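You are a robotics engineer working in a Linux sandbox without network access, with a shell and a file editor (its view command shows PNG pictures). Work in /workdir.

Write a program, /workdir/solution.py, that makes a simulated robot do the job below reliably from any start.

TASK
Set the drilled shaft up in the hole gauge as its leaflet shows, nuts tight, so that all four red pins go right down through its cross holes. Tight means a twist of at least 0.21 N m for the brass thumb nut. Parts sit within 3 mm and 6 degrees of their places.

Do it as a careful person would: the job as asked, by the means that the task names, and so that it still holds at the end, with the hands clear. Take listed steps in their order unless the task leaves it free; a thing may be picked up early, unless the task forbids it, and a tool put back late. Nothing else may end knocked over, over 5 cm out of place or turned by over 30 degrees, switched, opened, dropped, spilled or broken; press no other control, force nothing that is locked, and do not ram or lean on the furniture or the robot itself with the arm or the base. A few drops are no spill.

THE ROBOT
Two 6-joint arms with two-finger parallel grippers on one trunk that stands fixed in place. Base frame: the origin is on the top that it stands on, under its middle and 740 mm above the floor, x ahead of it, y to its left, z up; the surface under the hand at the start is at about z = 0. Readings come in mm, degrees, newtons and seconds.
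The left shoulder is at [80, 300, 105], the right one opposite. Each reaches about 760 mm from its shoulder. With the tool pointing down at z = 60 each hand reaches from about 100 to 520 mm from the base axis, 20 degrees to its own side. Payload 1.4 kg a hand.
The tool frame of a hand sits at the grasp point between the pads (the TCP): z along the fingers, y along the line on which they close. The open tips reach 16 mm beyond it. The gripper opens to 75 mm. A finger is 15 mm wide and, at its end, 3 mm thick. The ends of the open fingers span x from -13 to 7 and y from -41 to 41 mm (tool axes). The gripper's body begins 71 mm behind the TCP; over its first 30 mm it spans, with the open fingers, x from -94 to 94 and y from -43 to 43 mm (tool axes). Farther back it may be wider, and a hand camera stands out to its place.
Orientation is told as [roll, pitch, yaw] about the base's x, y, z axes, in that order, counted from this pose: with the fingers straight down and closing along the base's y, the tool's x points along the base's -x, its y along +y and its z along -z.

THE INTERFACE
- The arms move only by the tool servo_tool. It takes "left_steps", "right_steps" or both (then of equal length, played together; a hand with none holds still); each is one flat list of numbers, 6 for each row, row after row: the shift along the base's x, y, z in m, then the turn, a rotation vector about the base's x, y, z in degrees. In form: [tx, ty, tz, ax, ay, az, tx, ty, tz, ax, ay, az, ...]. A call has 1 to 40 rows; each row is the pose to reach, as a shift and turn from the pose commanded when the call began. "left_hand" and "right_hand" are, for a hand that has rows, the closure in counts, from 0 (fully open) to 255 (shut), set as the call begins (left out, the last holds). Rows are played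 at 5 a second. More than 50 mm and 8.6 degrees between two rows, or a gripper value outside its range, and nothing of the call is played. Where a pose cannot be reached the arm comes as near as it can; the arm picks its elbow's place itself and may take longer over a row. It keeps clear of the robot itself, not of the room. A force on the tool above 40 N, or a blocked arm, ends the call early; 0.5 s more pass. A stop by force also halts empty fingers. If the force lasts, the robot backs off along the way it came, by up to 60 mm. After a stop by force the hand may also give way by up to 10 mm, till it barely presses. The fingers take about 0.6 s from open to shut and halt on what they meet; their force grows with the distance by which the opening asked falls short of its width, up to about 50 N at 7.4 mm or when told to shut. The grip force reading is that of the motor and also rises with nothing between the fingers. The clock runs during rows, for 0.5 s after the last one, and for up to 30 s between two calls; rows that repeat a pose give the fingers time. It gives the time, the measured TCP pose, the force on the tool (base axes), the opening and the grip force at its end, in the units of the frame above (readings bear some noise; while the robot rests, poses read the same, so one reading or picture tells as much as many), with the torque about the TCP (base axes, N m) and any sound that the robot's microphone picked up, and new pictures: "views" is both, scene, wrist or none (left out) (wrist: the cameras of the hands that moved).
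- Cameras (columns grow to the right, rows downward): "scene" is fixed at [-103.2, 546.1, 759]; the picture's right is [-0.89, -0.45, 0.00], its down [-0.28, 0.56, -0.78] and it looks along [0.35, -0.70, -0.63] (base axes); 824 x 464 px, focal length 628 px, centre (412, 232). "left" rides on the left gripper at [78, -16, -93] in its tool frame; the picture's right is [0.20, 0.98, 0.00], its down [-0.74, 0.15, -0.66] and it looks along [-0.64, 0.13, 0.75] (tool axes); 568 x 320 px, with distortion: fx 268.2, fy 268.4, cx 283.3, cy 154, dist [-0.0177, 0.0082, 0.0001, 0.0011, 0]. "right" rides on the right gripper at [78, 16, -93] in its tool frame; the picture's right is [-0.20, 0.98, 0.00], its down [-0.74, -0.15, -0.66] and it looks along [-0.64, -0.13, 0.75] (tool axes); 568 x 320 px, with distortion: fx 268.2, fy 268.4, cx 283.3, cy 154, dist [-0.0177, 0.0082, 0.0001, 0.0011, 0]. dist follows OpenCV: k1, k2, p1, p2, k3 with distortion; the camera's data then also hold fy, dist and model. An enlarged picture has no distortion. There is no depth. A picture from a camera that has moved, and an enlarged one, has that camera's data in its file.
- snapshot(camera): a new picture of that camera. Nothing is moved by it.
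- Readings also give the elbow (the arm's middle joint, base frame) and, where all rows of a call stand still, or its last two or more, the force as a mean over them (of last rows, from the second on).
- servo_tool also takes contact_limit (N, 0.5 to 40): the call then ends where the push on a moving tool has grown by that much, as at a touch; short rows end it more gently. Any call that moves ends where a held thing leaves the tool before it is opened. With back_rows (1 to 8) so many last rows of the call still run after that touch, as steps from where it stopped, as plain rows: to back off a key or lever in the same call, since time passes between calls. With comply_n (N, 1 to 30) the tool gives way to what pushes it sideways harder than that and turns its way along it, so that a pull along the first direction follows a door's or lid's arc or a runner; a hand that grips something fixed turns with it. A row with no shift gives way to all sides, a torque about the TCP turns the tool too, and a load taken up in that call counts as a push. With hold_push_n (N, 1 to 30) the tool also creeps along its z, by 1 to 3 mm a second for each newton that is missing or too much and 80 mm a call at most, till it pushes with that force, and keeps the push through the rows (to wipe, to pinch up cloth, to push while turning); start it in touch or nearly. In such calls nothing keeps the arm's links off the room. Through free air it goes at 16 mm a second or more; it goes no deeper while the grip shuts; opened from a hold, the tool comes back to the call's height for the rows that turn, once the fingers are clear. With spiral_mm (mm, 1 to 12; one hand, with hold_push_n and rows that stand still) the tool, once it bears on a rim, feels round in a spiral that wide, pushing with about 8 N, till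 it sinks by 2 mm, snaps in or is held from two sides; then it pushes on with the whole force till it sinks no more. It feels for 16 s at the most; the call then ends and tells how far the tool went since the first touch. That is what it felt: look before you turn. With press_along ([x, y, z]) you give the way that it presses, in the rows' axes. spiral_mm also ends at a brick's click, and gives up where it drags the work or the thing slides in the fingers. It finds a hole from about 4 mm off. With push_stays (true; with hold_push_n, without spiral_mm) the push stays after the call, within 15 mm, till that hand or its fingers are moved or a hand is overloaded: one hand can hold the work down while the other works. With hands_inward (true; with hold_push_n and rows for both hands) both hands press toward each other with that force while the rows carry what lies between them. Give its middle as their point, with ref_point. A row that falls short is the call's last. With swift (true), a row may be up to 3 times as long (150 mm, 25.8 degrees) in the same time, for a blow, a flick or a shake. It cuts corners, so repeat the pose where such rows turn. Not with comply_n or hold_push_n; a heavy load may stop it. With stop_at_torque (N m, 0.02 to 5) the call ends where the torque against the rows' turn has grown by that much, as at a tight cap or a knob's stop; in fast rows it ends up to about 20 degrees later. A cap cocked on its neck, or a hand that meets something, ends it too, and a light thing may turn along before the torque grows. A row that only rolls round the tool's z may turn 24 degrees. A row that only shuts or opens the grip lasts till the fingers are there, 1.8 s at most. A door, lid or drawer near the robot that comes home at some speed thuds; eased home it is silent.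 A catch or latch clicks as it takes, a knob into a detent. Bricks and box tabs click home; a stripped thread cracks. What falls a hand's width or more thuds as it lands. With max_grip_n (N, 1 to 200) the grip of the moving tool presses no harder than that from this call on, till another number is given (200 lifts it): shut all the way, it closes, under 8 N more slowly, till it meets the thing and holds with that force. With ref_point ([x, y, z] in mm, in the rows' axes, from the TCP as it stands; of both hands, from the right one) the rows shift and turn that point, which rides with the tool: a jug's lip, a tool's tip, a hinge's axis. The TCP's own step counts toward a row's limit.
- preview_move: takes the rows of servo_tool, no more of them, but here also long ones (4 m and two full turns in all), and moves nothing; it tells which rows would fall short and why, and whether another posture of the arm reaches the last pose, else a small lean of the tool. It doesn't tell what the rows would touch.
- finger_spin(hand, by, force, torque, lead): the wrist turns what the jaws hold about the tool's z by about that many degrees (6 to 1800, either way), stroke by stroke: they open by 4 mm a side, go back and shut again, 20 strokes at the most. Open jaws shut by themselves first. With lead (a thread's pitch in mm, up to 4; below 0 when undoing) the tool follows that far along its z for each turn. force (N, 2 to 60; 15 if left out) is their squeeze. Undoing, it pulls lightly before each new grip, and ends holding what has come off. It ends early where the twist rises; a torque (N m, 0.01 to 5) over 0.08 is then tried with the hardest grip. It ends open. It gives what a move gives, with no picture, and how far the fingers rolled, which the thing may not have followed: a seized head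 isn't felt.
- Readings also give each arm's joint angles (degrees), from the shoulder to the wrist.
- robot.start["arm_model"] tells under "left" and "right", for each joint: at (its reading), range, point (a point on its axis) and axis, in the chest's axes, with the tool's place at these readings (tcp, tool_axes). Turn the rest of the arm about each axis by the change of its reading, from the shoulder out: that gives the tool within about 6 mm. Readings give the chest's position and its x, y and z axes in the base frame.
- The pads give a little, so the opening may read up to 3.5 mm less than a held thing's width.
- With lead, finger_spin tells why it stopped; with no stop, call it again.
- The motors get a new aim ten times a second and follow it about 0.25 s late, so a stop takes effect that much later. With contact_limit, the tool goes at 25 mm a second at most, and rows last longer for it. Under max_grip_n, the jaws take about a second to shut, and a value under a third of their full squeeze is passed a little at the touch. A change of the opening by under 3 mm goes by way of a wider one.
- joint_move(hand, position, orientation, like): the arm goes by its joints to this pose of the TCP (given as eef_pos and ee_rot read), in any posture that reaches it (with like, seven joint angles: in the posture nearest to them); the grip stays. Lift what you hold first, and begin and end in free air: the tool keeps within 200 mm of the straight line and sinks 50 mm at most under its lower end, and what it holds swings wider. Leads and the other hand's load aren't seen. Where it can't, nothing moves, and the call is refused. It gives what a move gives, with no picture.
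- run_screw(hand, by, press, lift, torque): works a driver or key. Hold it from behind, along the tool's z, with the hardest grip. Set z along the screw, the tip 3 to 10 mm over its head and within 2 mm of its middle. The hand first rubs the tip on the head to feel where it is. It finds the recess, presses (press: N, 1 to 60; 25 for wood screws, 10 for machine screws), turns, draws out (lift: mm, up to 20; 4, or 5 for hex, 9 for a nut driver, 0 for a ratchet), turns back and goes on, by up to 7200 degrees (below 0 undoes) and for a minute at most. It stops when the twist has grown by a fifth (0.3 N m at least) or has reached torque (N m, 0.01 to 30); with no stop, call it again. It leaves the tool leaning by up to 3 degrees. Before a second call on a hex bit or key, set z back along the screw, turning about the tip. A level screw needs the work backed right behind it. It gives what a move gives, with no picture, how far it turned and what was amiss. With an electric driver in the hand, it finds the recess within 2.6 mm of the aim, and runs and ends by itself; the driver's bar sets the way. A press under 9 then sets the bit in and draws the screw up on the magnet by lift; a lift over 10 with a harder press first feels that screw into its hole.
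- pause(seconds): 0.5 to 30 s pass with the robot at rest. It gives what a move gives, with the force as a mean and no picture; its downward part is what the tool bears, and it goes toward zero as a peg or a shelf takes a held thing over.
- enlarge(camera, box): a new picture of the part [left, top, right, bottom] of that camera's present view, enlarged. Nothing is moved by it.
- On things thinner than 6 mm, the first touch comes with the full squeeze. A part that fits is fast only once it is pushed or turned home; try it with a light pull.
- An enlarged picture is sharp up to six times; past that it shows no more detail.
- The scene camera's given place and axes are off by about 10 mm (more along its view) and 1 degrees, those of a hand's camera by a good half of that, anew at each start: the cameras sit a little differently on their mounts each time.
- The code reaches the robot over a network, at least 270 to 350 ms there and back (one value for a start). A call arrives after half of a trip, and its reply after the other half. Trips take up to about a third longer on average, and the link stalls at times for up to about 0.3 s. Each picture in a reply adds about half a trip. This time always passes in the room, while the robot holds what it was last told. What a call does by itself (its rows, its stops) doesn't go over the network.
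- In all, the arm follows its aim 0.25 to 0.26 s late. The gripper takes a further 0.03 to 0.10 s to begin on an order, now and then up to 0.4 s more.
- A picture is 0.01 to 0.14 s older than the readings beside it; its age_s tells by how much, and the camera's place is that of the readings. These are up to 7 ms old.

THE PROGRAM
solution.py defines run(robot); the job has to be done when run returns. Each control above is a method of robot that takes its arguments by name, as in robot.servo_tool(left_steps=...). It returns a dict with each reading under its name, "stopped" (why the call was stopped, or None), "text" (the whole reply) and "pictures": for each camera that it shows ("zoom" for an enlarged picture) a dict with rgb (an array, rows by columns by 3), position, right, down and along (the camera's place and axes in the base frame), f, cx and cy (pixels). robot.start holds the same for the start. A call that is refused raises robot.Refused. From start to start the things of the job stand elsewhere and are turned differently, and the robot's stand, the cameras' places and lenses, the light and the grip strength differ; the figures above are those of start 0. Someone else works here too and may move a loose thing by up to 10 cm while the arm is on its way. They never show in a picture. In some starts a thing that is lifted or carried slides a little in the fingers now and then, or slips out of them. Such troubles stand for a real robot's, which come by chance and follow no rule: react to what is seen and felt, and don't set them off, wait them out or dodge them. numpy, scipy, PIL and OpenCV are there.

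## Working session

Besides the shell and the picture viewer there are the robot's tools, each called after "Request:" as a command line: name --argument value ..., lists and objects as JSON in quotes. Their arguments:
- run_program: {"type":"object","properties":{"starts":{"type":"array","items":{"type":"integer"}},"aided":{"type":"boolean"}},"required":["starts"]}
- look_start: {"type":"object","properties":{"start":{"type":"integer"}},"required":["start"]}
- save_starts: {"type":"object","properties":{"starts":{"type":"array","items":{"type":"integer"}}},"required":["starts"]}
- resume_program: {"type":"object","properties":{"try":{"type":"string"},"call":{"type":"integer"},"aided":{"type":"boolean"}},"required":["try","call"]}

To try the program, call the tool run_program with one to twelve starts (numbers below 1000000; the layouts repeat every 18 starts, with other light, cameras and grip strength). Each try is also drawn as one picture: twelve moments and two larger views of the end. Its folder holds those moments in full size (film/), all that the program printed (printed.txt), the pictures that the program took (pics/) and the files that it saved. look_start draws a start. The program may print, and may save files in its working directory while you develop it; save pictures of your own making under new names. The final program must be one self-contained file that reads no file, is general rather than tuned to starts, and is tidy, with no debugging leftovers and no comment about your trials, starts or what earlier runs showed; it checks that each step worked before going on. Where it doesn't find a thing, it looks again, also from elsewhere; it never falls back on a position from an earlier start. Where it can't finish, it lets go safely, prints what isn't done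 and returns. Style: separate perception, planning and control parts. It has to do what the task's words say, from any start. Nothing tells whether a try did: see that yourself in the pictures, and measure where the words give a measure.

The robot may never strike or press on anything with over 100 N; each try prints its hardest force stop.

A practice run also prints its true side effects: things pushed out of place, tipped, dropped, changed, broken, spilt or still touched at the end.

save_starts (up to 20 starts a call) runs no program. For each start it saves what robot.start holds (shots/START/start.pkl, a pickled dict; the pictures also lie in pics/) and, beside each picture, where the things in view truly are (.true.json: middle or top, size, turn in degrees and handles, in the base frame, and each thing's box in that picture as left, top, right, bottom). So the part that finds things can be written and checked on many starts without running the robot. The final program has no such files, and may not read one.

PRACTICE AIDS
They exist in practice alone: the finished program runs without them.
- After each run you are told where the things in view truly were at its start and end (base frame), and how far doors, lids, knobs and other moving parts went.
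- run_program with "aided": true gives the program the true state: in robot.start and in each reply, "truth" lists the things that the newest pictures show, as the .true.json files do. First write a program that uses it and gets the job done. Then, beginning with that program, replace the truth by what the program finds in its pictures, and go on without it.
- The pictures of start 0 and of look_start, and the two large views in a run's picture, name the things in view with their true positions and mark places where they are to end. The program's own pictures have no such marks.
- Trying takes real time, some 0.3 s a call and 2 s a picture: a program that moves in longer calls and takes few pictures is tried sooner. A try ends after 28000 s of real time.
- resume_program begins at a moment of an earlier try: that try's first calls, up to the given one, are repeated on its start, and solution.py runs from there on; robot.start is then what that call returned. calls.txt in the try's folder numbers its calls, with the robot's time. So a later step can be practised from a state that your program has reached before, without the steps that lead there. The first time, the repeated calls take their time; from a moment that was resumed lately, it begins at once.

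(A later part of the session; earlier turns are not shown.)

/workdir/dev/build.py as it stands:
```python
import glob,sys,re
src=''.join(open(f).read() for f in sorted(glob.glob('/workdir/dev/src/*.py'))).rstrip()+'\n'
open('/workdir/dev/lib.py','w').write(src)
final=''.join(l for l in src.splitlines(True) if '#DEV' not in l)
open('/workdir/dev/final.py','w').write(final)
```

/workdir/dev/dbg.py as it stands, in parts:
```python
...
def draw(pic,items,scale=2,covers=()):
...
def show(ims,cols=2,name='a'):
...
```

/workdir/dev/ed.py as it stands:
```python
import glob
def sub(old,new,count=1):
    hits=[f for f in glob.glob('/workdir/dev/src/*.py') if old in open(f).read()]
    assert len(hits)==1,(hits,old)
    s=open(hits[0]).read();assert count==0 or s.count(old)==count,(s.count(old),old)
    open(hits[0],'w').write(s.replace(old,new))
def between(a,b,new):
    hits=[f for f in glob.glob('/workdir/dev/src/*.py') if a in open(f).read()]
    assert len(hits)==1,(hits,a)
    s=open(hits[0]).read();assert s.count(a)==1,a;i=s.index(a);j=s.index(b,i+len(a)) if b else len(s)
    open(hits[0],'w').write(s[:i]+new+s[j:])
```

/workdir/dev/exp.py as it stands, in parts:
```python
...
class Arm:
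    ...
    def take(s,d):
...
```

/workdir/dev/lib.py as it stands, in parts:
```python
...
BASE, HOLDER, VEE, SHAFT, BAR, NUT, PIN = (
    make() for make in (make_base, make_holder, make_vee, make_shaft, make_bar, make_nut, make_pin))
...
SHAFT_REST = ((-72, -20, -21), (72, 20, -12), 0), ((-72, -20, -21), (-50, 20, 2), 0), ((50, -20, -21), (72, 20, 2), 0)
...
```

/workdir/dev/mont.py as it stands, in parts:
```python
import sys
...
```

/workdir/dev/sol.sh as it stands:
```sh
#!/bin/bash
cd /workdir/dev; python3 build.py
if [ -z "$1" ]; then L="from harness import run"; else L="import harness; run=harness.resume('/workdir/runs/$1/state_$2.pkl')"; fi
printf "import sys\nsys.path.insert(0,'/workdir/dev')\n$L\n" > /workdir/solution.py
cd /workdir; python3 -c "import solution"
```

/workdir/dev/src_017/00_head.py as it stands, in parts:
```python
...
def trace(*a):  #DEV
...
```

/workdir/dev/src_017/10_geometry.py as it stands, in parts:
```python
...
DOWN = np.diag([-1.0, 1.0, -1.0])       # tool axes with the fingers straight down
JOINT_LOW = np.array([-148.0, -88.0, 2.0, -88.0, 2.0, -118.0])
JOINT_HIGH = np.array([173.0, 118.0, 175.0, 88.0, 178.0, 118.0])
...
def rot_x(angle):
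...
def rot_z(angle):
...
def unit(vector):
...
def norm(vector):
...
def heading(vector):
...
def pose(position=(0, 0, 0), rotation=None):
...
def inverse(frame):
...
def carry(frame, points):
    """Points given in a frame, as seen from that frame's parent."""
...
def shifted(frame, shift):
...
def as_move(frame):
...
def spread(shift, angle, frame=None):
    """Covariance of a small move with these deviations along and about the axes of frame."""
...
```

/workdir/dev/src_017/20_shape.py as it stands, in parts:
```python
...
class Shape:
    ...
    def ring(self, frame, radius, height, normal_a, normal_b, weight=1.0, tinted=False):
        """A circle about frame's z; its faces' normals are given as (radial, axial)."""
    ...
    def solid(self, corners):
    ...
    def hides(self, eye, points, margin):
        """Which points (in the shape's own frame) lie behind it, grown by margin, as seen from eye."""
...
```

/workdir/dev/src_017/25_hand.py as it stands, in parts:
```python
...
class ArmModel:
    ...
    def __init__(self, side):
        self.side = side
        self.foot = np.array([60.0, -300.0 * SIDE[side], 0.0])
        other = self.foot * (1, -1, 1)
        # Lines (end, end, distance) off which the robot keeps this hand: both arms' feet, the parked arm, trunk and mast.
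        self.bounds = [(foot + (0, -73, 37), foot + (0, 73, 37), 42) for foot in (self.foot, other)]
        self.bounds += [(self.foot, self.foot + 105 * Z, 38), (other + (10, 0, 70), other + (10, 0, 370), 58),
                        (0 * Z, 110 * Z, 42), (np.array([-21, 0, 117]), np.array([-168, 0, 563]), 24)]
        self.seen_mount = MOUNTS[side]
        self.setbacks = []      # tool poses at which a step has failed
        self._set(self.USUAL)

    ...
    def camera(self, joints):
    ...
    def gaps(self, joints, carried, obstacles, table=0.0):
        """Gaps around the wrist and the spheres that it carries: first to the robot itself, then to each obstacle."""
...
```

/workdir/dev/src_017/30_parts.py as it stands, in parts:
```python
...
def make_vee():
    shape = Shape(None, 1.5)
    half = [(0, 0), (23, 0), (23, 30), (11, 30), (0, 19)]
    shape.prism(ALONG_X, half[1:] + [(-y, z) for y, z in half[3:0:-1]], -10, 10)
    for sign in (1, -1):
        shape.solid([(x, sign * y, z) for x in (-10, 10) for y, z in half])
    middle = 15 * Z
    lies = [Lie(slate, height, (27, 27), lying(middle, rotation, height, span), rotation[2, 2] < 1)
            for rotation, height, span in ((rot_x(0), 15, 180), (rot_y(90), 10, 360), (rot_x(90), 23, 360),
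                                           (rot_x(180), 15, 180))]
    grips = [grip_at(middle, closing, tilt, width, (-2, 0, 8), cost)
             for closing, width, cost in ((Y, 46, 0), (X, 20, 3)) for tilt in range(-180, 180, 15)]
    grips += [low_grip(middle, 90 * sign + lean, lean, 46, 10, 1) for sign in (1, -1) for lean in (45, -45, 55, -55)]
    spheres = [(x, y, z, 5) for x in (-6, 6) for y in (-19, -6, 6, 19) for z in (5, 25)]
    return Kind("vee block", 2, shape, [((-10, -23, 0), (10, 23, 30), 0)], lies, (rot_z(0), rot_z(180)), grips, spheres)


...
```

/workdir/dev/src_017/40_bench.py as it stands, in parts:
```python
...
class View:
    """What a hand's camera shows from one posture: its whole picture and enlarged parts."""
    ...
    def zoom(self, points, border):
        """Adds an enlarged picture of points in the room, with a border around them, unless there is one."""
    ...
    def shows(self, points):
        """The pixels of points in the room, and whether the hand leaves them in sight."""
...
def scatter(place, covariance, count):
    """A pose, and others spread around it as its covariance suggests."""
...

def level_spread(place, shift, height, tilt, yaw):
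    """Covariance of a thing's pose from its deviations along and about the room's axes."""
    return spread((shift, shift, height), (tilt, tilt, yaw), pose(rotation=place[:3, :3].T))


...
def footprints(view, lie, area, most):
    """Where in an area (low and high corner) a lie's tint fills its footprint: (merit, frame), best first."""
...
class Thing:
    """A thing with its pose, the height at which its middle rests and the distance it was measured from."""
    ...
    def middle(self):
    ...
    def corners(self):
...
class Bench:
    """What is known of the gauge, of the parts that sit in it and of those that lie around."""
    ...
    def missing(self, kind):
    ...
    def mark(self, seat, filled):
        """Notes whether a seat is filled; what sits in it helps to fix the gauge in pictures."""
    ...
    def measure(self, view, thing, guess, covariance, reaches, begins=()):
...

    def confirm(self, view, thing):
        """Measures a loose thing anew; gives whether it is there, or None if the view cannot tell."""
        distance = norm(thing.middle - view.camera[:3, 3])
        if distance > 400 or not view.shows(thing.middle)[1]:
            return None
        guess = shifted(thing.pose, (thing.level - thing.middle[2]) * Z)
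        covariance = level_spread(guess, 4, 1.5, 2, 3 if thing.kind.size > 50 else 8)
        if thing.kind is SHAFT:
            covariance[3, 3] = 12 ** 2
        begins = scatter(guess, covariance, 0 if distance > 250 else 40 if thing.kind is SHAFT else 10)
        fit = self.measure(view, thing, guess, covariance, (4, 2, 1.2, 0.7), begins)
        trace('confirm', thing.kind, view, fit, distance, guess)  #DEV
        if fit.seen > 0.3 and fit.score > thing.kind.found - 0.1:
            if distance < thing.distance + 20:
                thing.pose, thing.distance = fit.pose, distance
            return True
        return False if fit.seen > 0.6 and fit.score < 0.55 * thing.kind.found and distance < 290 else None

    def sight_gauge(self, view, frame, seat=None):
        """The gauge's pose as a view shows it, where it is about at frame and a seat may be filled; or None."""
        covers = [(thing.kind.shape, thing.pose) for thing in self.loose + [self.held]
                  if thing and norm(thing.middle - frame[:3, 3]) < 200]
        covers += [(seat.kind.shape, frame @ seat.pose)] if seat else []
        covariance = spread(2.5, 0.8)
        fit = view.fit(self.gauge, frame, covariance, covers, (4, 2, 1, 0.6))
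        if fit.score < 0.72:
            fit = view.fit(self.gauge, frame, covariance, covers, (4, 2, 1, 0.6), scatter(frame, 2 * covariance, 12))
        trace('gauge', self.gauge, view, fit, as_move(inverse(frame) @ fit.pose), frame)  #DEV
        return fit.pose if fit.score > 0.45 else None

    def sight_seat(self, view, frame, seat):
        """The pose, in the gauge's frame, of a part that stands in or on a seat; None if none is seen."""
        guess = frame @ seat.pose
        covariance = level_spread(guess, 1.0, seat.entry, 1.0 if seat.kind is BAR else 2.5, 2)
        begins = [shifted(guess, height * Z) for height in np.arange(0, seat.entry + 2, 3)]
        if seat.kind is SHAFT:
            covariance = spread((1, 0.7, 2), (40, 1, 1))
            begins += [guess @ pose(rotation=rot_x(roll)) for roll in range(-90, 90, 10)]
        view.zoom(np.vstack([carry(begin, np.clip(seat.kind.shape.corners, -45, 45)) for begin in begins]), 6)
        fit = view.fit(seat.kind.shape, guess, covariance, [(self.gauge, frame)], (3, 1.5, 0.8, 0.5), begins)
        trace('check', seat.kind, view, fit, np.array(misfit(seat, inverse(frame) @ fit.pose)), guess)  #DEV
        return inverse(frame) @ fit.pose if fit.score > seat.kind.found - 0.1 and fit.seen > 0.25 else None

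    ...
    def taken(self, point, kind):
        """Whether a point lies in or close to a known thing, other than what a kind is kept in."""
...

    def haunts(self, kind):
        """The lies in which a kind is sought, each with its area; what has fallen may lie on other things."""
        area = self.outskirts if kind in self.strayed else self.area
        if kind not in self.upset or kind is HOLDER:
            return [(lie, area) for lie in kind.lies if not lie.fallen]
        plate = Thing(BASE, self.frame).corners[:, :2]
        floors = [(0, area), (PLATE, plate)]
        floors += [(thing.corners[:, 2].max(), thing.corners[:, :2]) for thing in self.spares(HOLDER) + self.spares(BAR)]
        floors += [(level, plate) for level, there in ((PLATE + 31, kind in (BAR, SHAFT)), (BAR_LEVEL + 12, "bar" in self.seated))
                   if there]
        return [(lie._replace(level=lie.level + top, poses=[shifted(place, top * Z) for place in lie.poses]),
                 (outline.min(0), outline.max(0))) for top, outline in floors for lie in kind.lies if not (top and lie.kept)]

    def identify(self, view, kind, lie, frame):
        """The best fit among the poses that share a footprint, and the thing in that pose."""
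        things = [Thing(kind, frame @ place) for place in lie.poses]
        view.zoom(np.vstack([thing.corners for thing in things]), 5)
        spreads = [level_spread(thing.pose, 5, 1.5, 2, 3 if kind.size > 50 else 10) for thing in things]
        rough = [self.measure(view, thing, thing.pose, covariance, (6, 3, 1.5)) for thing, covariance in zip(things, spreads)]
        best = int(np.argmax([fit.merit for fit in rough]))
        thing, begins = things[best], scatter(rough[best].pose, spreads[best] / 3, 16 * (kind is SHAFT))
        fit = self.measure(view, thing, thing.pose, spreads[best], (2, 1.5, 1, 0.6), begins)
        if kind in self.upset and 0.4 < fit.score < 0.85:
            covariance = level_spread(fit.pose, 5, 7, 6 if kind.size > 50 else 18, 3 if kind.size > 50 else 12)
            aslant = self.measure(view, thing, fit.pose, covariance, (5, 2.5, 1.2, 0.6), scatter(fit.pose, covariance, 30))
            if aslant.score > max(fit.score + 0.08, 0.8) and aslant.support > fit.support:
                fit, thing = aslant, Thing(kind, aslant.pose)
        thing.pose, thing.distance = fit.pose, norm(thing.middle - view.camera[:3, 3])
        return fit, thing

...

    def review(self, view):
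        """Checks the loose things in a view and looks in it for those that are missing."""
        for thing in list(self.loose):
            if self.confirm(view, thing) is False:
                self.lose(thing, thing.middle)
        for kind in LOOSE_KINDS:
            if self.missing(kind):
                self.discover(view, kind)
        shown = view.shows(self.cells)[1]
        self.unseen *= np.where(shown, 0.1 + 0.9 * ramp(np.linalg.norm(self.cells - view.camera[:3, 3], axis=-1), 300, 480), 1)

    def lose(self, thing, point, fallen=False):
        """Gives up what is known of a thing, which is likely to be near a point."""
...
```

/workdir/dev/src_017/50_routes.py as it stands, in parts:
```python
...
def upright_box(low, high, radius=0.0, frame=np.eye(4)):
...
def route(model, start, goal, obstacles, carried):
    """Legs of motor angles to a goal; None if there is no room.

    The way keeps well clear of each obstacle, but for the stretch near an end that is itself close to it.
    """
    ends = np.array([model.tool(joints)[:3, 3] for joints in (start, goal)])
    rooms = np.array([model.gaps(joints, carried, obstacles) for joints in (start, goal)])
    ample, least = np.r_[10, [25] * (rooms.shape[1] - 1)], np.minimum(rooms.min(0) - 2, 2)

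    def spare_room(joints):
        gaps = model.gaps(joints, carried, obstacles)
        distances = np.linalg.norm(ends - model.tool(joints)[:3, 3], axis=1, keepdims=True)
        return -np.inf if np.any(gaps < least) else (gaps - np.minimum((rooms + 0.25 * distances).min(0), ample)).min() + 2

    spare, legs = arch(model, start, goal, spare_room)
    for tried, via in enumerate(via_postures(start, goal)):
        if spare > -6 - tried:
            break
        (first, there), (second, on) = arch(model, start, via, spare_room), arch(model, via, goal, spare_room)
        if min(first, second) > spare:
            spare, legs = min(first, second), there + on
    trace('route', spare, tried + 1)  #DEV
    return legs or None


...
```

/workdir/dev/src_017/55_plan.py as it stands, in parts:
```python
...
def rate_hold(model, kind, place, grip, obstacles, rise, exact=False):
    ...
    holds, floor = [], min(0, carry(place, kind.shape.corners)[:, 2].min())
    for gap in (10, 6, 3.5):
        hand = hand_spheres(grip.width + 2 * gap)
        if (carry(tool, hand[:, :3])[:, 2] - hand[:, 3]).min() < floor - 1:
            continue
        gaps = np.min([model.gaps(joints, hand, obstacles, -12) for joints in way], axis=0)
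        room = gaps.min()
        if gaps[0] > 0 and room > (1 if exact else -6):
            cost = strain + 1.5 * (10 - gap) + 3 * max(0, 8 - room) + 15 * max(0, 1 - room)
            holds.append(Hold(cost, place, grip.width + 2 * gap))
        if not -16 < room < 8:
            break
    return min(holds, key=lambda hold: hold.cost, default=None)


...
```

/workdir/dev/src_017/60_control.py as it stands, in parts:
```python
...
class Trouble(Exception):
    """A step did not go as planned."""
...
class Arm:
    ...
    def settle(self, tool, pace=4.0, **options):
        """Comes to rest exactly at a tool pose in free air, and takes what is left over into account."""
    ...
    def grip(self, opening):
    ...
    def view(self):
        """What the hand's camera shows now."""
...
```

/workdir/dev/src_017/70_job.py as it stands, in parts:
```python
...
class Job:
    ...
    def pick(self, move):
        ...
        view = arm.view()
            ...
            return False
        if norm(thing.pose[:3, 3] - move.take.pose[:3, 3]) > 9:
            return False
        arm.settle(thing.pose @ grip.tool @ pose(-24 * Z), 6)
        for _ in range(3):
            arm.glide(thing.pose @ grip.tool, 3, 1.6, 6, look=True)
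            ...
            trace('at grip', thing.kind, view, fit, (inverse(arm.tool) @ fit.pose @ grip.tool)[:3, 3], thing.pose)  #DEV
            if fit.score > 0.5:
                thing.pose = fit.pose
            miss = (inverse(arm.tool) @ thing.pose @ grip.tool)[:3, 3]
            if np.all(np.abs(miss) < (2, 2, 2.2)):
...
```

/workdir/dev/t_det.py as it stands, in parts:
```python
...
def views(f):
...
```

```bash
cd /workdir/dev; rm drops.txt; python3 - <<'E'
from ed import *
sub("JOINT_LOW = np.array([-148.0, -88.0, 2.0, -88.0, 2.0, -118.0])","JOINT_LOW = np.array([-148.0, -88.0, 22.0, -88.0, 2.0, -118.0])     # the elbow is kept from going straight")
sub("(0 * Z, 110 * Z, 42)","(0 * Z, 110 * Z, 50)")
sub("np.r_[10, [25] * (rooms.shape[1] - 1)]","np.r_[14, [25] * (rooms.shape[1] - 1)]")
sub("cost = strain + 1.5 * (10 - gap) + 3 * max(0, 8 - room) + 15 * max(0, 1 - room)",
    "cost = strain + 1.5 * (10 - gap) + 3 * max(0, 8 - room) + 15 * max(0, 1 - room) + 4 * max(0, 12 - gaps[0])")
# vee: dowel holes
sub("""        shape.solid([(x, sign * y, z) for x in (-10, 10) for y, z in half])
""","""        shape.solid([(x, sign * y, z) for x in (-10, 10) for y, z in half])
        shape.ring(pose(sign * 13 * Y), 4.3, 0, (0, -1), (-1, -1), 2)
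""")
# shaft roll search
sub('''def level_spread(place''','''def rolls(place):
    """A shaft's pose, turned about its axis through all that looks different."""
    return [place @ pose(rotation=rot_x(roll)) for roll in range(-90, 90, 10)]


def level_spread(place''')
sub("begins += [guess @ pose(rotation=rot_x(roll)) for roll in range(-90, 90, 10)]","begins += rolls(guess)")
between("    def confirm(self, view, thing):","    def sight_gauge(self, view, frame, seat=None):",'''    def refine_roll(self, view, thing, fit):
        """The better of a shaft's fit and the one that is found by turning it about its axis."""
        rolled = self.measure(view, thing, fit.pose, spread((3, 1, 1), (60, 0.5, 0.5)), (3, 1.5, 0.8, 0.5), rolls(fit.pose))
        return rolled if rolled.score > fit.score + 0.03 else fit

    def confirm(self, view, thing):
        """Measures a loose thing anew; gives whether it is there, or None if the view cannot tell."""
        distance = norm(thing.middle - view.camera[:3, 3])
        if distance > 400 or not view.shows(thing.middle)[1]:
            return None
        guess = shifted(thing.pose, (thing.level - thing.middle[2]) * Z)
        covariance = level_spread(guess, 4, 1.5, 2, 3 if thing.kind.size > 50 else 8)
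        if thing.kind is SHAFT:
            covariance[3, 3] = 12 ** 2
        begins = scatter(guess, covariance, 0 if distance > 250 else 40 if thing.kind is SHAFT else 10)
        fit = self.measure(view, thing, guess, covariance, (4, 2, 1.2, 0.7), begins)
        if thing.kind is SHAFT and distance < 250 and fit.score < 0.85:
            fit = self.refine_roll(view, thing, fit)
        trace('confirm', thing.kind, view, fit, distance, guess)  #DEV
        if thing.kind in (VEE, NUT) and distance < 250 and fit.score < 0.85 and self.reconsider(view, thing, fit.score):
            return True
        if fit.seen > 0.3 and fit.score > thing.kind.found - 0.1:
            if distance < thing.distance + 20:
                thing.pose, thing.distance = fit.pose, distance
            return True
        return False if fit.seen > 0.6 and fit.score < 0.55 * thing.kind.found and distance < 290 else None

    def reconsider(self, view, thing, score):
        """Tries all ways in which a thing may lie where it is; gives whether one beats a score and is taken over."""
        if thing.kind not in self.upset:
            return False
        frame = pose((*carry(thing.pose, thing.kind.heart)[:2], thing.level - thing.middle[2] + thing.corners[:, 2].min()))
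        fit, other = max((self.identify(view, thing.kind, lie, frame, thing) for lie in thing.kind.lies),
                         key=lambda pair: pair[0].score)
        trace('cand', thing.kind, view, fit, -1, frame)  #DEV
        if fit.seen < 0.5 or fit.score < max(score + 0.07, 0.8):
            return False
        thing.pose, thing.level, thing.distance = other.pose, other.level, other.distance
        return True

''')
between("    def identify(self, view, kind, lie, frame):","    def review(self, view):",'''    def identify(self, view, kind, lie, frame, without=None):
        """The best fit among the poses that share a footprint, and the thing in that pose."""
        things = [Thing(kind, frame @ place) for place in lie.poses]
        view.zoom(np.vstack([thing.corners for thing in things]), 5)
        covers = self.covers(view, things[0].middle, kind.size, without)
        spreads = [level_spread(thing.pose, 5, 1.5, 2, 3 if kind.size > 50 else 10) for thing in things]
        rough = [view.fit(kind.shape, thing.pose, covariance, covers, (6, 3, 1.5))
                 for thing, covariance in zip(things, spreads)]
        best = int(np.argmax([fit.merit for fit in rough]))
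        thing, begins = things[best], scatter(rough[best].pose, spreads[best] / 3, 16 * (kind is SHAFT))
        fit = view.fit(kind.shape, thing.pose, spreads[best], covers, (2, 1.5, 1, 0.6), begins)
        if kind is SHAFT and 0.35 < fit.score < 0.85:
            fit = self.refine_roll(view, thing, fit)
        if kind in self.upset and 0.4 < fit.score < 0.85:
            covariance = level_spread(fit.pose, 5, 7, 6 if kind.size > 50 else 18, 3 if kind.size > 50 else 12)
            aslant = view.fit(kind.shape, fit.pose, covariance, covers, (5, 2.5, 1.2, 0.6), scatter(fit.pose, covariance, 30))
            if aslant.score > max(fit.score + 0.08, 0.8) and aslant.support > fit.support:
                fit, thing = aslant, Thing(kind, aslant.pose)
        thing.pose, thing.distance = fit.pose, norm(thing.middle - view.camera[:3, 3])
        return fit, thing

    def discover(self, view, kind):
        """Adds the things of a kind that a view shows well, and notes where it hints at others."""
        eye, found, sights = view.camera[:3, 3], [], []
        for lie, area in self.haunts(kind):
            for merit, frame in footprints(view, lie, area, kind.count + 1):
                heart = frame[:3, 3] + lie.level * Z
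                if self.taken(heart, kind) or (kind.size < 50 and self.hidden(view, heart)):
                    continue
                outline = np.array([(1, 0), (-1, 0), (0, 1), (0, -1)]) * lie.footprint @ frame[:3, :2].T
                if norm(heart - eye) < 400 and merit > 0.35 and view.shows(heart + 0.8 * outline)[1].all():
                    fit, thing = self.identify(view, kind, lie, frame)
                    trace('cand', kind, view, fit, merit, frame)  #DEV
                    found.append((fit.score - 0.03 * lie.fallen, fit, thing))
                    merit *= fit.score
                self.hints.append((merit, kind, heart + 1.15 * outline))
        for _, fit, thing in sorted(found, key=lambda entry: -entry[0]):
            sight = unit(carry(fit.pose, kind.heart) - eye)
            if (fit.score > kind.found and fit.seen > (0.45 if kind is PIN else 0.7) and self.missing(kind)
                    and all(norm(sight - other) * thing.distance > 9 for other in sights)):
                sights.append(sight)
                self.loose.append(thing)
                if kind is SHAFT and not self.rest and thing.level > 20:
                    level = pose((*thing.middle[:2], 21), rot_z(heading(fit.pose[:3, 0])))
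                    self.rest = [upright_box(*box, level) for box in SHAFT_REST]

''')
sub('''    def haunts(self, kind):''','''    def hidden(self, view, point):
        """Whether a known thing stands between the camera and a point."""
        return any(shape.hides(carry(inverse(place), view.camera[:3, 3]), carry(inverse(place), [point]), -0.5)[0]
                   for shape, place in self.covers(view, point, 0))

    def haunts(self, kind):''')
# pick: replan if the thing lies otherwise; do not close on what is not seen
sub('''        if norm(thing.pose[:3, 3] - move.take.pose[:3, 3]) > 9:
            return False
        arm.settle(thing.pose @ grip.tool @ pose(-24 * Z), 6)
''','''        if norm(as_move(inverse(move.take.pose) @ thing.pose) / (9, 9, 9, 22, 22, 22)) > 1:
            return False
        arm.settle(thing.pose @ grip.tool @ pose(-24 * Z), 6)
''')
sub('''            if fit.score > 0.5:
                thing.pose = fit.pose
''','''            if fit.score < 0.5:
                bench.lose(thing, thing.middle, True)
                raise Trouble("the %s is not seen between the fingers" % thing.kind.name)
            thing.pose = fit.pose
''')
E
python3 build.py; cat t_det.py | head -40; grep -n "cand vee\|confirm vee" ../runs/017_start20/log.txt | awk '$2>200 && $2<420' | cut -c1-120 | head -20
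```

```text
from dbg import *
import lib,truth,time,sys
NM={'vee block':VEE,'drilled shaft':SHAFT,'gauge bar':BAR,'brass thumb nut':NUT,'check pin':PIN,'pin holder':HOLDER}
def views(f):
    log,models,G=pickle.load(open(f'../runs/{f}/log.pkl','rb'));cast={};V=[]
    for e in log:
        for p in e['pics']: p.rgb=p.rgb.astype(np.float32)
        c=cast.setdefault(e['side'],e['pics'][0].colour_cast())
        for p in e['pics']: p.rgb=np.minimum(p.rgb/c,255/c.max()).astype(np.float32)
        v=View(e['pics'][0],models[e['side']],e['joints'],e['opening']);V.append(v)
    return V,G
if __name__=='__main__':
  for f in sys.argv[1:]:
    s=int(f.split('start')[1]);V,G=views(f);T=[(NM[t['name']],np.array(t['centre'])) for t in truth.things(s) if t['name'] in NM]
    st={};bad=[];t0=time.time()
    for i,v in enumerate(V[:13]+[v for v in V if v.model.side=='left'][:13]):
        b=Bench(G);b.review(v)
        for t in b.loose:
            d=min([(norm(c-t.middle)) for k,c in T if k is t.kind]+[999]);f_=b.measure(v,t,spread(1,1),(1,))
            st.setdefault(t.kind.name,[]).append('%.0f/%.2f'%(d,f_.score))
        bad.append(draw(v.pictures[0],[(t.kind.shape,inverse(v.camera)@t.pose) for t in b.loose],1))
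    print(f,'%.1fs'%(time.time()-t0))
    for k,x in st.items(): print('  ',k,' '.join(x))
    show(bad[-20:],4,'d%d'%s)
47: 226     cand vee block s0.28 v1.00 [-9.8, -21.0, 0.2] 0.35 #35
48: 226     cand vee block s0.36 v1.00 [-7.4, -7.1, 10.0] 0.37 #36
49: 226     cand vee block s0.33 v1.00 [-7.4, -19.3, 29.8] 0.35 #37
51: 238     confirm vee block s0.79 v1.00 [160.0, 62.3, -1.0] 270.4 
56: 242     confirm vee block s0.88 v0.64 [161.6, 64.7, -0.9] 329.7 
60: 246     cand vee block s0.27 v1.00 [36.5, 316.6, -0.2] 0.44 #41
61: 246     cand vee block s0.28 v1.00 [21.1, 318.0, 10.0] 0.44 #42
62: 246     cand vee block s0.32 v1.00 [26.3, 295.5, 23.3] 0.44 #43
63: 246     cand vee block s0.26 v1.00 [42.3, 358.3, 22.8] 0.38 #44
64: 246     cand vee block s0.24 v1.00 [36.8, 319.0, 30.3] 0.44 #45
66: 261     cand vee block s0.28 v1.00 [52.6, -244.0, 0.1] 0.63 #47
67: 261     cand vee block s0.25 v0.82 [35.3, -474.8, -0.1] 0.56 #48
68: 261     cand vee block s0.33 v1.00 [37.5, -235.1, 9.8] 0.63 #49
69: 261     cand vee block s0.25 v0.90 [46.8, -462.3, 10.1] 0.54 #50
70: 261     cand vee block s0.33 v1.00 [35.8, -254.5, 22.3] 0.62 #51
71: 261     cand vee block s0.36 v1.00 [50.4, -239.2, 30.7] 0.63 #52
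72: 261     cand vee block s0.22 v1.00 [35.1, -474.8, 30.2] 0.56 #53
74: 268     cand vee block s0.18 v1.00 [33.6, -623.4, -0.1] 0.45 #55
75: 268     cand vee block s0.18 v1.00 [68.6, -449.4, 0.0] 0.42 #56
76: 268     cand vee block s0.14 v1.00 [28.8, -476.0, 0.0] 0.39 #57
```

```bash
cd /workdir/dev; cat > vw.py <<'E'
from harness import *
def load_views(run):
    out=[];f=open('/workdir/runs/%s/views.pkl'%run,'rb')
    while True:
        try: out.append(pickle.load(f))
        except EOFError: return out
KN={k.name:k for k in LOOSE_KINDS}
def mk(d):
    ps=[]
    for p in d['pics']:
        q=copy.copy(p);q.rgb=cv2.imdecode(p.rgb,1).astype(np.float32);ps.append(q)
    v=View(ps[0],d['model'],d['joints'],d['opening'],None);v.pictures=ps;v.zoom=lambda *a:None
    b=Bench(d['frame'])
    for s in SEATS:
        if s.name in d['seated']: b.mark(s,True)
    b.loose=[Thing(KN[n],p) for n,p in d['loose']]
    return v,b
E
cat > t_q.py <<'E'
from vw import *
V=[d for d in load_views('017_start20') if d['kind']=='vee block' and d['tag'] in('confirm','cand') and d['score']>.55]
ims=[]
for d in V[:26]:
    v,b=mk(d);t=Thing(VEE,d['pose']);b.loose=[x for x in b.loose if norm(x.middle-t.middle)>25]
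    frame=pose((*t.middle[:2],0));R=[b.identify(v,VEE,lie,frame) for lie in VEE.lies]
    print(d['n'],d['tag'],'%.2f up%.0f d%.0f'%(d['score'],d['pose'][2,2],norm(t.middle-v.camera[:3,3])),['%.2f/%.0f'%(f.score,f.support) for f,_ in R])
    f=max(R,key=lambda r:r[0].score)[0]
    if f.pose[2,2]<-.9: ims.append(draw(v.pictures[-1],[(VEE.shape,inverse(v.camera)@f.pose)],1))
if ims: show(ims[:4],2,'a')
E
python3 t_q.py
```

```text
1 cand 0.94 up1 d293 ['0.94/154', '0.25/50', '0.27/47', '0.58/104']
22 cand 0.91 up1 d296 ['0.91/163', '0.42/84', '0.25/43', '0.59/114']
29 confirm 0.82 up1 d159 ['0.82/140', '0.29/58', '0.51/108', '0.55/101']
85 cand 0.87 up1 d252 ['0.86/147', '0.59/85', '0.64/89', '0.76/152']
87 cand 0.64 up-0 d245 ['0.89/151', '0.30/53', '0.62/69', '0.75/152']
88 cand 0.87 up-1 d252 ['0.86/147', '0.59/85', '0.60/105', '0.76/152']
90 confirm 0.77 up-1 d158 ['0.97/166', '0.36/72', '0.52/92', '0.63/115']
96 confirm 0.69 up-0 d179 ['0.36/61', '0.87/148', '0.12/26', '0.43/80']
100 confirm 0.69 up0 d159 ['0.48/83', '0.96/177', '0.53/102', '0.37/74']
158 confirm 0.65 up-0 d155 ['0.51/87', '0.96/177', '0.51/97', '0.39/78']
162 confirm 0.66 up1 d166 ['0.67/114', '0.40/68', '0.16/34', '0.94/173']
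212 confirm 0.90 up1 d162 ['0.91/156', '0.31/61', '0.28/49', '0.57/105']
228 confirm 0.72 up1 d179 ['0.72/135', '0.38/60', '0.45/87', '0.91/183']
278 confirm 0.73 up1 d166 ['0.73/136', '0.35/77', '0.56/109', '0.92/186']
334 confirm 0.66 up1 d179 ['0.66/113', '0.42/71', '0.16/29', '0.94/173']
338 confirm 0.65 up1 d171 ['0.65/111', '0.50/85', '0.24/36', '0.92/170']
394 confirm 0.68 up1 d163 ['0.67/114', '0.48/81', '0.23/41', '0.94/184']
450 confirm 0.64 up1 d169 ['0.64/109', '0.22/45', '0.37/51', '0.83/154']
508 confirm 0.78 up1 d177 ['0.78/140', '0.42/77', '0.37/70', '0.96/198']
564 confirm 0.72 up1 d170 ['0.72/130', '0.43/80', '0.32/66', '0.93/191']
634 confirm 0.72 up1 d163 ['0.73/136', '0.42/77', '0.46/79', '0.94/189']
696 confirm 0.66 up1 d164 ['0.65/112', '0.44/74', '0.17/33', '0.92/170']
753 confirm 0.66 up1 d175 ['0.65/111', '0.41/71', '0.17/31', '0.91/179']
817 confirm 0.69 up1 d178 ['0.69/128', '0.33/54', '0.45/79', '0.84/169']
874 confirm 0.65 up1 d165 ['0.65/112', '0.42/71', '0.17/35', '0.95/175']
878 confirm 0.64 up1 d161 ['0.64/109', '0.49/83', '0.16/34', '0.94/173']
```

```bash
cd /workdir/dev; ./sol.sh
```

```text
(no output)
```

Request:
run_program --starts '[38,42,45,46,49,51]'

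```text
start 38: the program ran to its end; ended at 1662 s after 618 calls; force stops 0; side effects: none; picture: runs/020_start38/film.png
truly, at the start (base frame, mm): vee block middle [167.0, 57.0, 15.0], turned 70.0 degrees; vee block middle [193.0, -267.0, 15.0], turned 148.0 degrees; drilled shaft middle [433.0, 120.0, 21.0], turned -74.0 degrees; gauge bar middle [444.0, -255.0, 6.0], turned 96.0 degrees; check pin middle [256.0, 187.0, 7.0], turned 150.0 degrees; check pin middle [345.0, 204.0, 7.0], turned 113.0 degrees; check pin middle [205.0, 108.0, 7.0], turned 117.0 degrees; brass thumb nut middle [345.0, -281.0, 8.0], turned 72.0 degrees; brass thumb nut middle [372.0, -189.0, 8.0], turned 44.0 degrees; long pillar middle [382.0, 256.0, 52.0], turned 90.0 degrees; roller shaft middle [382.0, 368.0, 75.0], turned 90.0 degrees; thumb nut middle [322.0, 256.0, 16.0], turned 90.0 degrees; toothed pulley middle [322.0, 368.0, 15.0], turned 90.0 degrees; kitting board middle [292.0, 312.0, 17.0], turned -90.0 degrees; feed roller middle [262.0, 312.0, 19.0], turned 90.0 degrees; short sleeve middle [262.0, 368.0, 23.0], turned 90.0 degrees
truly, at the end (base frame, mm): vee block middle [286.0, 1.0, 33.0], turned 90.0 degrees; vee block middle [287.0, -121.0, 33.0], turned -90.0 degrees; gauge bar middle [286.0, -60.0, 59.0], turned 90.0 degrees; check pin middle [286.0, -47.0, 60.0], turned 110.0 degrees; check pin middle [286.0, -21.0, 60.0], turned 67.0 degrees; check pin middle [286.0, -99.0, 60.0], turned 100.0 degrees; check pin middle [286.0, -73.0, 60.0], turned 58.0 degrees; brass thumb nut middle [286.0, 41.0, 73.0], turned 107.0 degrees; brass thumb nut middle [286.0, -161.0, 73.0], turned 78.0 degrees; feed unit base middle [261.0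, 510.0, 63.0], turned -90.0 degrees; short sleeve middle [262.0, 368.0, 23.0], turned 90.0 degrees; toothed pulley middle [322.0, 368.0, 15.0], turned 90.0 degrees; bronze bush middle [202.0, 368.0, 17.0], turned 90.0 degrees; top plate middle [381.0, 510.0, 5.0], turned -90.0 degrees; feed roller middle [262.0, 312.0, 19.0], turned 90.0 degrees; kitting board middle [292.0, 312.0, 17.0], turned -90.0 degrees
Trying again: the thumb nut 2 does not go into its seat
The shaft is set up, with all four pins down.
seated 10 clock 1661.9

start 42: the program ran to its end; ended at 1837 s after 676 calls; force stops 0; side effects: none; picture: runs/020_start42/film.png
truly, at the start (base frame, mm): vee block middle [397.0, -338.0, 15.0], turned -69.0 degrees; vee block middle [242.0, -255.0, 15.0], turned -19.0 degrees; drilled shaft middle [415.0, 55.0, 21.0], turned -88.0 degrees; gauge bar middle [420.0, -175.0, 6.0], turned -90.0 degrees; check pin middle [127.0, 123.0, 7.0], turned -32.0 degrees; check pin middle [333.0, 162.0, 30.0], turned 90.0 degrees; check pin middle [289.0, 118.0, 30.0], turned 90.0 degrees; check pin middle [341.0, 88.0, 7.0], turned -78.0 degrees; brass thumb nut middle [368.0, -131.0, 8.0], turned 124.0 degrees; brass thumb nut middle [357.0, -231.0, 8.0], turned 162.0 degrees; long pillar middle [381.0, 256.0, 52.0], turned 90.0 degrees; roller shaft middle [381.0, 368.0, 75.0], turned 90.0 degrees; toothed pulley middle [321.0, 368.0, 15.0], turned 90.0 degrees; kitting board middle [291.0, 312.0, 17.0], turned -90.0 degrees; feed roller middle [261.0, 312.0, 19.0], turned 90.0 degrees; short sleeve middle [261.0, 368.0, 23.0], turned 90.0 degrees
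truly, at the end (base frame, mm): vee block middle [287.0, 1.0, 33.0], turned 90.0 degrees; vee block middle [287.0, -121.0, 33.0], turned 90.0 degrees; gauge bar middle [286.0, -60.0, 59.0], turned -90.0 degrees; check pin middle [287.0, -73.0, 60.0], turned 89.0 degrees; check pin middle [286.0, -21.0, 60.0], turned 30.0 degrees; check pin middle [286.0, -47.0, 60.0], turned -138.0 degrees; check pin middle [287.0, -99.0, 60.0], turned -113.0 degrees; brass thumb nut middle [286.0, -161.0, 73.0], turned 159.0 degrees; brass thumb nut middle [286.0, 41.0, 73.0], turned -163.0 degrees; feed unit base middle [261.0, 510.0, 63.0], turned -90.0 degrees; short sleeve middle [261.0, 368.0, 23.0], turned 90.0 degrees; roller shaft middle [381.0, 368.0, 75.0], turned 90.0 degrees; toothed pulley middle [321.0, 368.0, 15.0], turned 90.0 degrees; bronze bush middle [201.0, 368.0, 17.0], turned 90.0 degrees; top plate middle [381.0, 510.0, 5.0], turned -90.0 degrees; kitting board middle [291.0, 312.0, 17.0], turned -90.0 degrees
Trying again: the thumb nut is not seen between the fingers
Trying again: the thumb nut 2 does not go into its seat
Trying again: the left arm was stopped in row 10 (left hand): the held thing left the tool; the commanded pose is now the measured one
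The shaft is set up, with all four pins down.
seated 10 clock 1836.7

start 45: the program ran to its end; ended at 1846 s after 651 calls; force stops 0; side effects: none; picture: runs/020_start45/film.png
truly, at the start (base frame, mm): vee block middle [279.0, -271.0, 15.0], turned 31.0 degrees; vee block middle [160.0, -16.0, 15.0], turned 128.0 degrees; drilled shaft middle [399.0, 41.0, 21.0], turned -69.0 degrees; gauge bar middle [428.0, -210.0, 6.0], turned -90.0 degrees; check pin middle [151.0, 128.0, 7.0], turned 80.0 degrees; check pin middle [249.0, 144.0, 30.0], turned 89.0 degrees; check pin middle [204.0, 101.0, 30.0], turned 89.0 degrees; check pin middle [248.0, 100.0, 30.0], turned 89.0 degrees; brass thumb nut middle [361.0, -262.0, 8.0], turned 161.0 degrees; brass thumb nut middle [245.0, -389.0, 8.0], turned 60.0 degrees; long pillar middle [381.0, 256.0, 52.0], turned 90.0 degrees; roller shaft middle [381.0, 368.0, 75.0], turned 90.0 degrees; toothed pulley middle [321.0, 368.0, 15.0], turned 90.0 degrees; kitting board middle [291.0, 312.0, 17.0], turned -90.0 degrees; feed roller middle [261.0, 312.0, 19.0], turned 90.0 degrees; top plate middle [382.0, 510.0, 5.0], turned -90.0 degrees
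truly, at the end (base frame, mm): vee block middle [286.0, -121.0, 33.0], turned 90.0 degrees; vee block middle [287.0, 1.0, 33.0], turned 90.0 degrees; gauge bar middle [286.0, -60.0, 59.0], turned -90.0 degrees; check pin middle [286.0, -98.0, 60.0], turned -104.0 degrees; check pin middle [286.0, -21.0, 60.0], turned 149.0 degrees; check pin middle [287.0, -73.0, 60.0], turned 113.0 degrees; check pin middle [286.0, -47.0, 60.0], turned 117.0 degrees; brass thumb nut middle [286.0, 41.0, 73.0], turned -154.0 degrees; brass thumb nut middle [286.0, -161.0, 73.0], turned 124.0 degrees; feed unit base middle [262.0, 510.0, 63.0], turned -90.0 degrees; roller shaft middle [381.0, 368.0, 75.0], turned 90.0 degrees; short sleeve middle [261.0, 368.0, 23.0], turned 90.0 degrees; toothed pulley middle [321.0, 368.0, 15.0], turned 90.0 degrees; bronze bush middle [201.0, 368.0, 17.0], turned 90.0 degrees; top plate middle [382.0, 510.0, 5.0], turned -90.0 degrees; feed roller middle [261.0, 312.0, 19.0], turned 90.0 degrees
The shaft is set up, with all four pins down.
seated 10 clock 1845.7

start 46: the program ran to its end; ended at 75 s after 17 calls; force stops 0; side effects: none; picture: runs/020_start46/film.png
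truly, at the start (base frame, mm): vee block middle [279.0, -306.0, 15.0], turned -49.0 degrees; drilled shaft middle [415.0, 121.0, 21.0], turned -85.0 degrees; gauge bar middle [422.0, -131.0, 6.0], turned -96.0 degrees; check pin middle [117.0, 87.0, 7.0], turned -150.0 degrees; check pin middle [361.0, 234.0, 7.0], turned -172.0 degrees; check pin middle [280.0, 191.0, 30.0], turned 86.0 degrees; check pin middle [324.0, 188.0, 30.0], turned 86.0 degrees; brass thumb nut middle [268.0, -202.0, 8.0], turned -88.0 degrees; brass thumb nut middle [342.0, -257.0, 8.0], turned 89.0 degrees; long pillar middle [382.0, 306.0, 52.0], turned 90.0 degrees; thumb nut middle [322.0, 306.0, 16.0], turned 90.0 degrees; roller shaft middle [382.0, 418.0, 75.0], turned 90.0 degrees; pin holder middle [304.0, 211.0, 18.0], turned -94.0 degrees; kitting board middle [292.0, 362.0, 17.0], turned -90.0 degrees; toothed pulley middle [322.0, 418.0, 15.0], turned 90.0 degrees; feed roller middle [262.0, 362.0, 19.0], turned 90.0 degrees
truly, at the end (base frame, mm): vee block middle [185.0, -234.0, 15.0], turned 62.0 degrees; vee block middle [279.0, -306.0, 15.0], turned -49.0 degrees; drilled shaft middle [415.0, 121.0, 21.0], turned -85.0 degrees; gauge bar middle [422.0, -131.0, 6.0], turned -96.0 degrees; check pin middle [117.0, 87.0, 7.0], turned -150.0 degrees; check pin middle [280.0, 191.0, 30.0], turned 86.0 degrees; check pin middle [324.0, 188.0, 30.0], turned 86.0 degrees; brass thumb nut middle [268.0, -202.0, 8.0], turned -88.0 degrees; brass thumb nut middle [342.0, -257.0, 8.0], turned 89.0 degrees; roller shaft middle [382.0, 418.0, 75.0], turned 90.0 degrees; short sleeve middle [262.0, 418.0, 23.0], turned 90.0 degrees; toothed pulley middle [322.0, 418.0, 15.0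], turned 90.0 degrees; bronze bush middle [202.0, 418.0, 17.0], turned 90.0 degrees; feed roller middle [262.0, 362.0, 19.0], turned 90.0 degrees; kitting board middle [292.0, 362.0, 17.0], turned -90.0 degrees; feed unit base middle [261.0, 560.0, 63.0], turned -90.0 degrees
Stopping: the gauge's base was not found
Not done: vee block 1, vee block 2, shaft, bar, thumb nut 1, thumb nut 2, pin 1, pin 2, pin 3, pin 4

start 49: the program ran to its end; ended at 1377 s after 503 calls; force stops 0; side effects: none; picture: runs/020_start49/film.png
truly, at the start (base frame, mm): vee block middle [95.0, -25.0, 15.0], turned 60.0 degrees; vee block middle [157.0, -149.0, 15.0], turned -89.0 degrees; drilled shaft middle [432.0, 100.0, 21.0], turned -95.0 degrees; gauge bar middle [424.0, -193.0, 6.0], turned -93.0 degrees; check pin middle [224.0, 113.0, 7.0], turned -86.0 degrees; check pin middle [316.0, 144.0, 30.0], turned 96.0 degrees; check pin middle [359.0, 148.0, 30.0], turned 96.0 degrees; brass thumb nut middle [254.0, -249.0, 8.0], turned -116.0 degrees; brass thumb nut middle [325.0, -288.0, 8.0], turned 12.0 degrees; long pillar middle [382.0, 256.0, 52.0], turned 90.0 degrees; roller shaft middle [382.0, 368.0, 75.0], turned 90.0 degrees; thumb nut middle [322.0, 256.0, 16.0], turned 90.0 degrees; toothed pulley middle [322.0, 368.0, 15.0], turned 90.0 degrees; kitting board middle [292.0, 312.0, 17.0], turned -90.0 degrees; feed roller middle [262.0, 312.0, 19.0], turned 90.0 degrees; pin holder middle [335.0, 168.0, 18.0], turned -84.0 degrees
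truly, at the end (base frame, mm): vee block middle [287.0, 1.0, 33.0], turned 90.0 degrees; vee block middle [286.0, -121.0, 33.0], turned -90.0 degrees; gauge bar middle [287.0, -60.0, 59.0], turned -90.0 degrees; check pin middle [287.0, -99.0, 60.0], turned 90.0 degrees; check pin middle [286.0, -73.0, 60.0], turned -99.0 degrees; check pin middle [287.0, -21.0, 60.0], turned 154.0 degrees; check pin middle [287.0, -47.0, 60.0], turned -39.0 degrees; brass thumb nut middle [287.0, 41.0, 73.0], turned -51.0 degrees; brass thumb nut middle [286.0, -161.0, 73.0], turned 55.0 degrees; feed unit base middle [261.0, 510.0, 63.0], turned -90.0 degrees; roller shaft middle [382.0, 368.0, 75.0], turned 90.0 degrees; short sleeve middle [262.0, 368.0, 23.0], turned 90.0 degrees; toothed pulley middle [322.0, 368.0, 15.0], turned 90.0 degrees; bronze bush middle [202.0, 368.0, 17.0], turned 90.0 degrees; top plate middle [381.0, 510.0, 5.0], turned -90.0 degrees; feed roller middle [262.0, 312.0, 19.0], turned 90.0 degrees
The shaft is set up, with all four pins down.
seated 10 clock 1377.3

start 51: the program ran to its end; ended at 2374 s after 800 calls; force stops 0; side effects: none; picture: runs/020_start51/film.png
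truly, at the start (base frame, mm): vee block middle [271.0, -298.0, 15.0], turned -167.0 degrees; drilled shaft middle [428.0, 50.0, 21.0], turned -88.0 degrees; gauge bar middle [446.0, -302.0, 6.0], turned 96.0 degrees; check pin middle [191.0, 206.0, 7.0], turned -87.0 degrees; check pin middle [362.0, 152.0, 30.0], turned 90.0 degrees; check pin middle [318.0, 108.0, 30.0], turned 90.0 degrees; check pin middle [362.0, 108.0, 30.0], turned 90.0 degrees; brass thumb nut middle [436.0, -150.0, 8.0], turned 85.0 degrees; brass thumb nut middle [327.0, -279.0, 8.0], turned -68.0 degrees; long pillar middle [382.0, 256.0, 52.0], turned 90.0 degrees; roller shaft middle [382.0, 368.0, 75.0], turned 90.0 degrees; thumb nut middle [322.0, 256.0, 16.0], turned 90.0 degrees; toothed pulley middle [322.0, 368.0, 15.0], turned 90.0 degrees; kitting board middle [292.0, 312.0, 17.0], turned -90.0 degrees; feed roller middle [262.0, 312.0, 19.0], turned 90.0 degrees; short sleeve middle [262.0, 368.0, 23.0], turned 90.0 degrees
truly, at the end (base frame, mm): vee block middle [287.0, -121.0, 33.0], turned 90.0 degrees; vee block middle [287.0, 1.0, 33.0], turned -90.0 degrees; drilled shaft middle [287.0, -60.0, 44.0], turned -90.0 degrees; gauge bar middle [287.0, -60.0, 59.0], turned -90.0 degrees; check pin middle [287.0, -99.0, 60.0], turned 111.0 degrees; check pin middle [286.0, -73.0, 60.0], turned 45.0 degrees; check pin middle [287.0, -21.0, 60.0], turned 41.0 degrees; check pin middle [286.0, -47.0, 60.0], turned -13.0 degrees; brass thumb nut middle [286.0, -161.0, 73.0], turned 50.0 degrees; brass thumb nut middle [287.0, 41.0, 73.0], turned -34.0 degrees; roller shaft middle [382.0, 368.0, 75.0], turned 90.0 degrees; short sleeve middle [262.0, 368.0, 23.0], turned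 90.0 degrees; feed unit base middle [261.0, 510.0, 63.0], turned -90.0 degrees; toothed pulley middle [322.0, 368.0, 15.0], turned 90.0 degrees; bronze bush middle [202.0, 368.0, 17.0], turned 90.0 degrees; feed roller middle [262.0, 312.0, 19.0], turned 90.0 degrees
Trying again: the shaft cannot be lined up
Trying again: the left arm fell short of a pose
Trying again: the shaft is not seen in the hand
Trying again: the shaft is not seen between the fingers
Trying again: the thumb nut 2 does not go into its seat
The shaft is set up, with all four pins down.
seated 10 clock 2374.0
```

```bash
cd /workdir/runs/020_start46; cat log.txt | cut -c1-150 | head; ls pics | grep png | tr '\n' ' '; python3 /workdir/dev/mont.py a 4 0.6 $(ls pics/*.png | head -12)
```

```text
  75 END real 32 cpu 6
000_left.png 000_right.png 000_scene.png 002_right.png 005_left.png 006_right.png 008_right.png 009_right.png 011_right.png 013_right.png 014_right.png 016_right.png 017_right.png 019_right.png 020_right.png 022_right.png 023_right.png 
```

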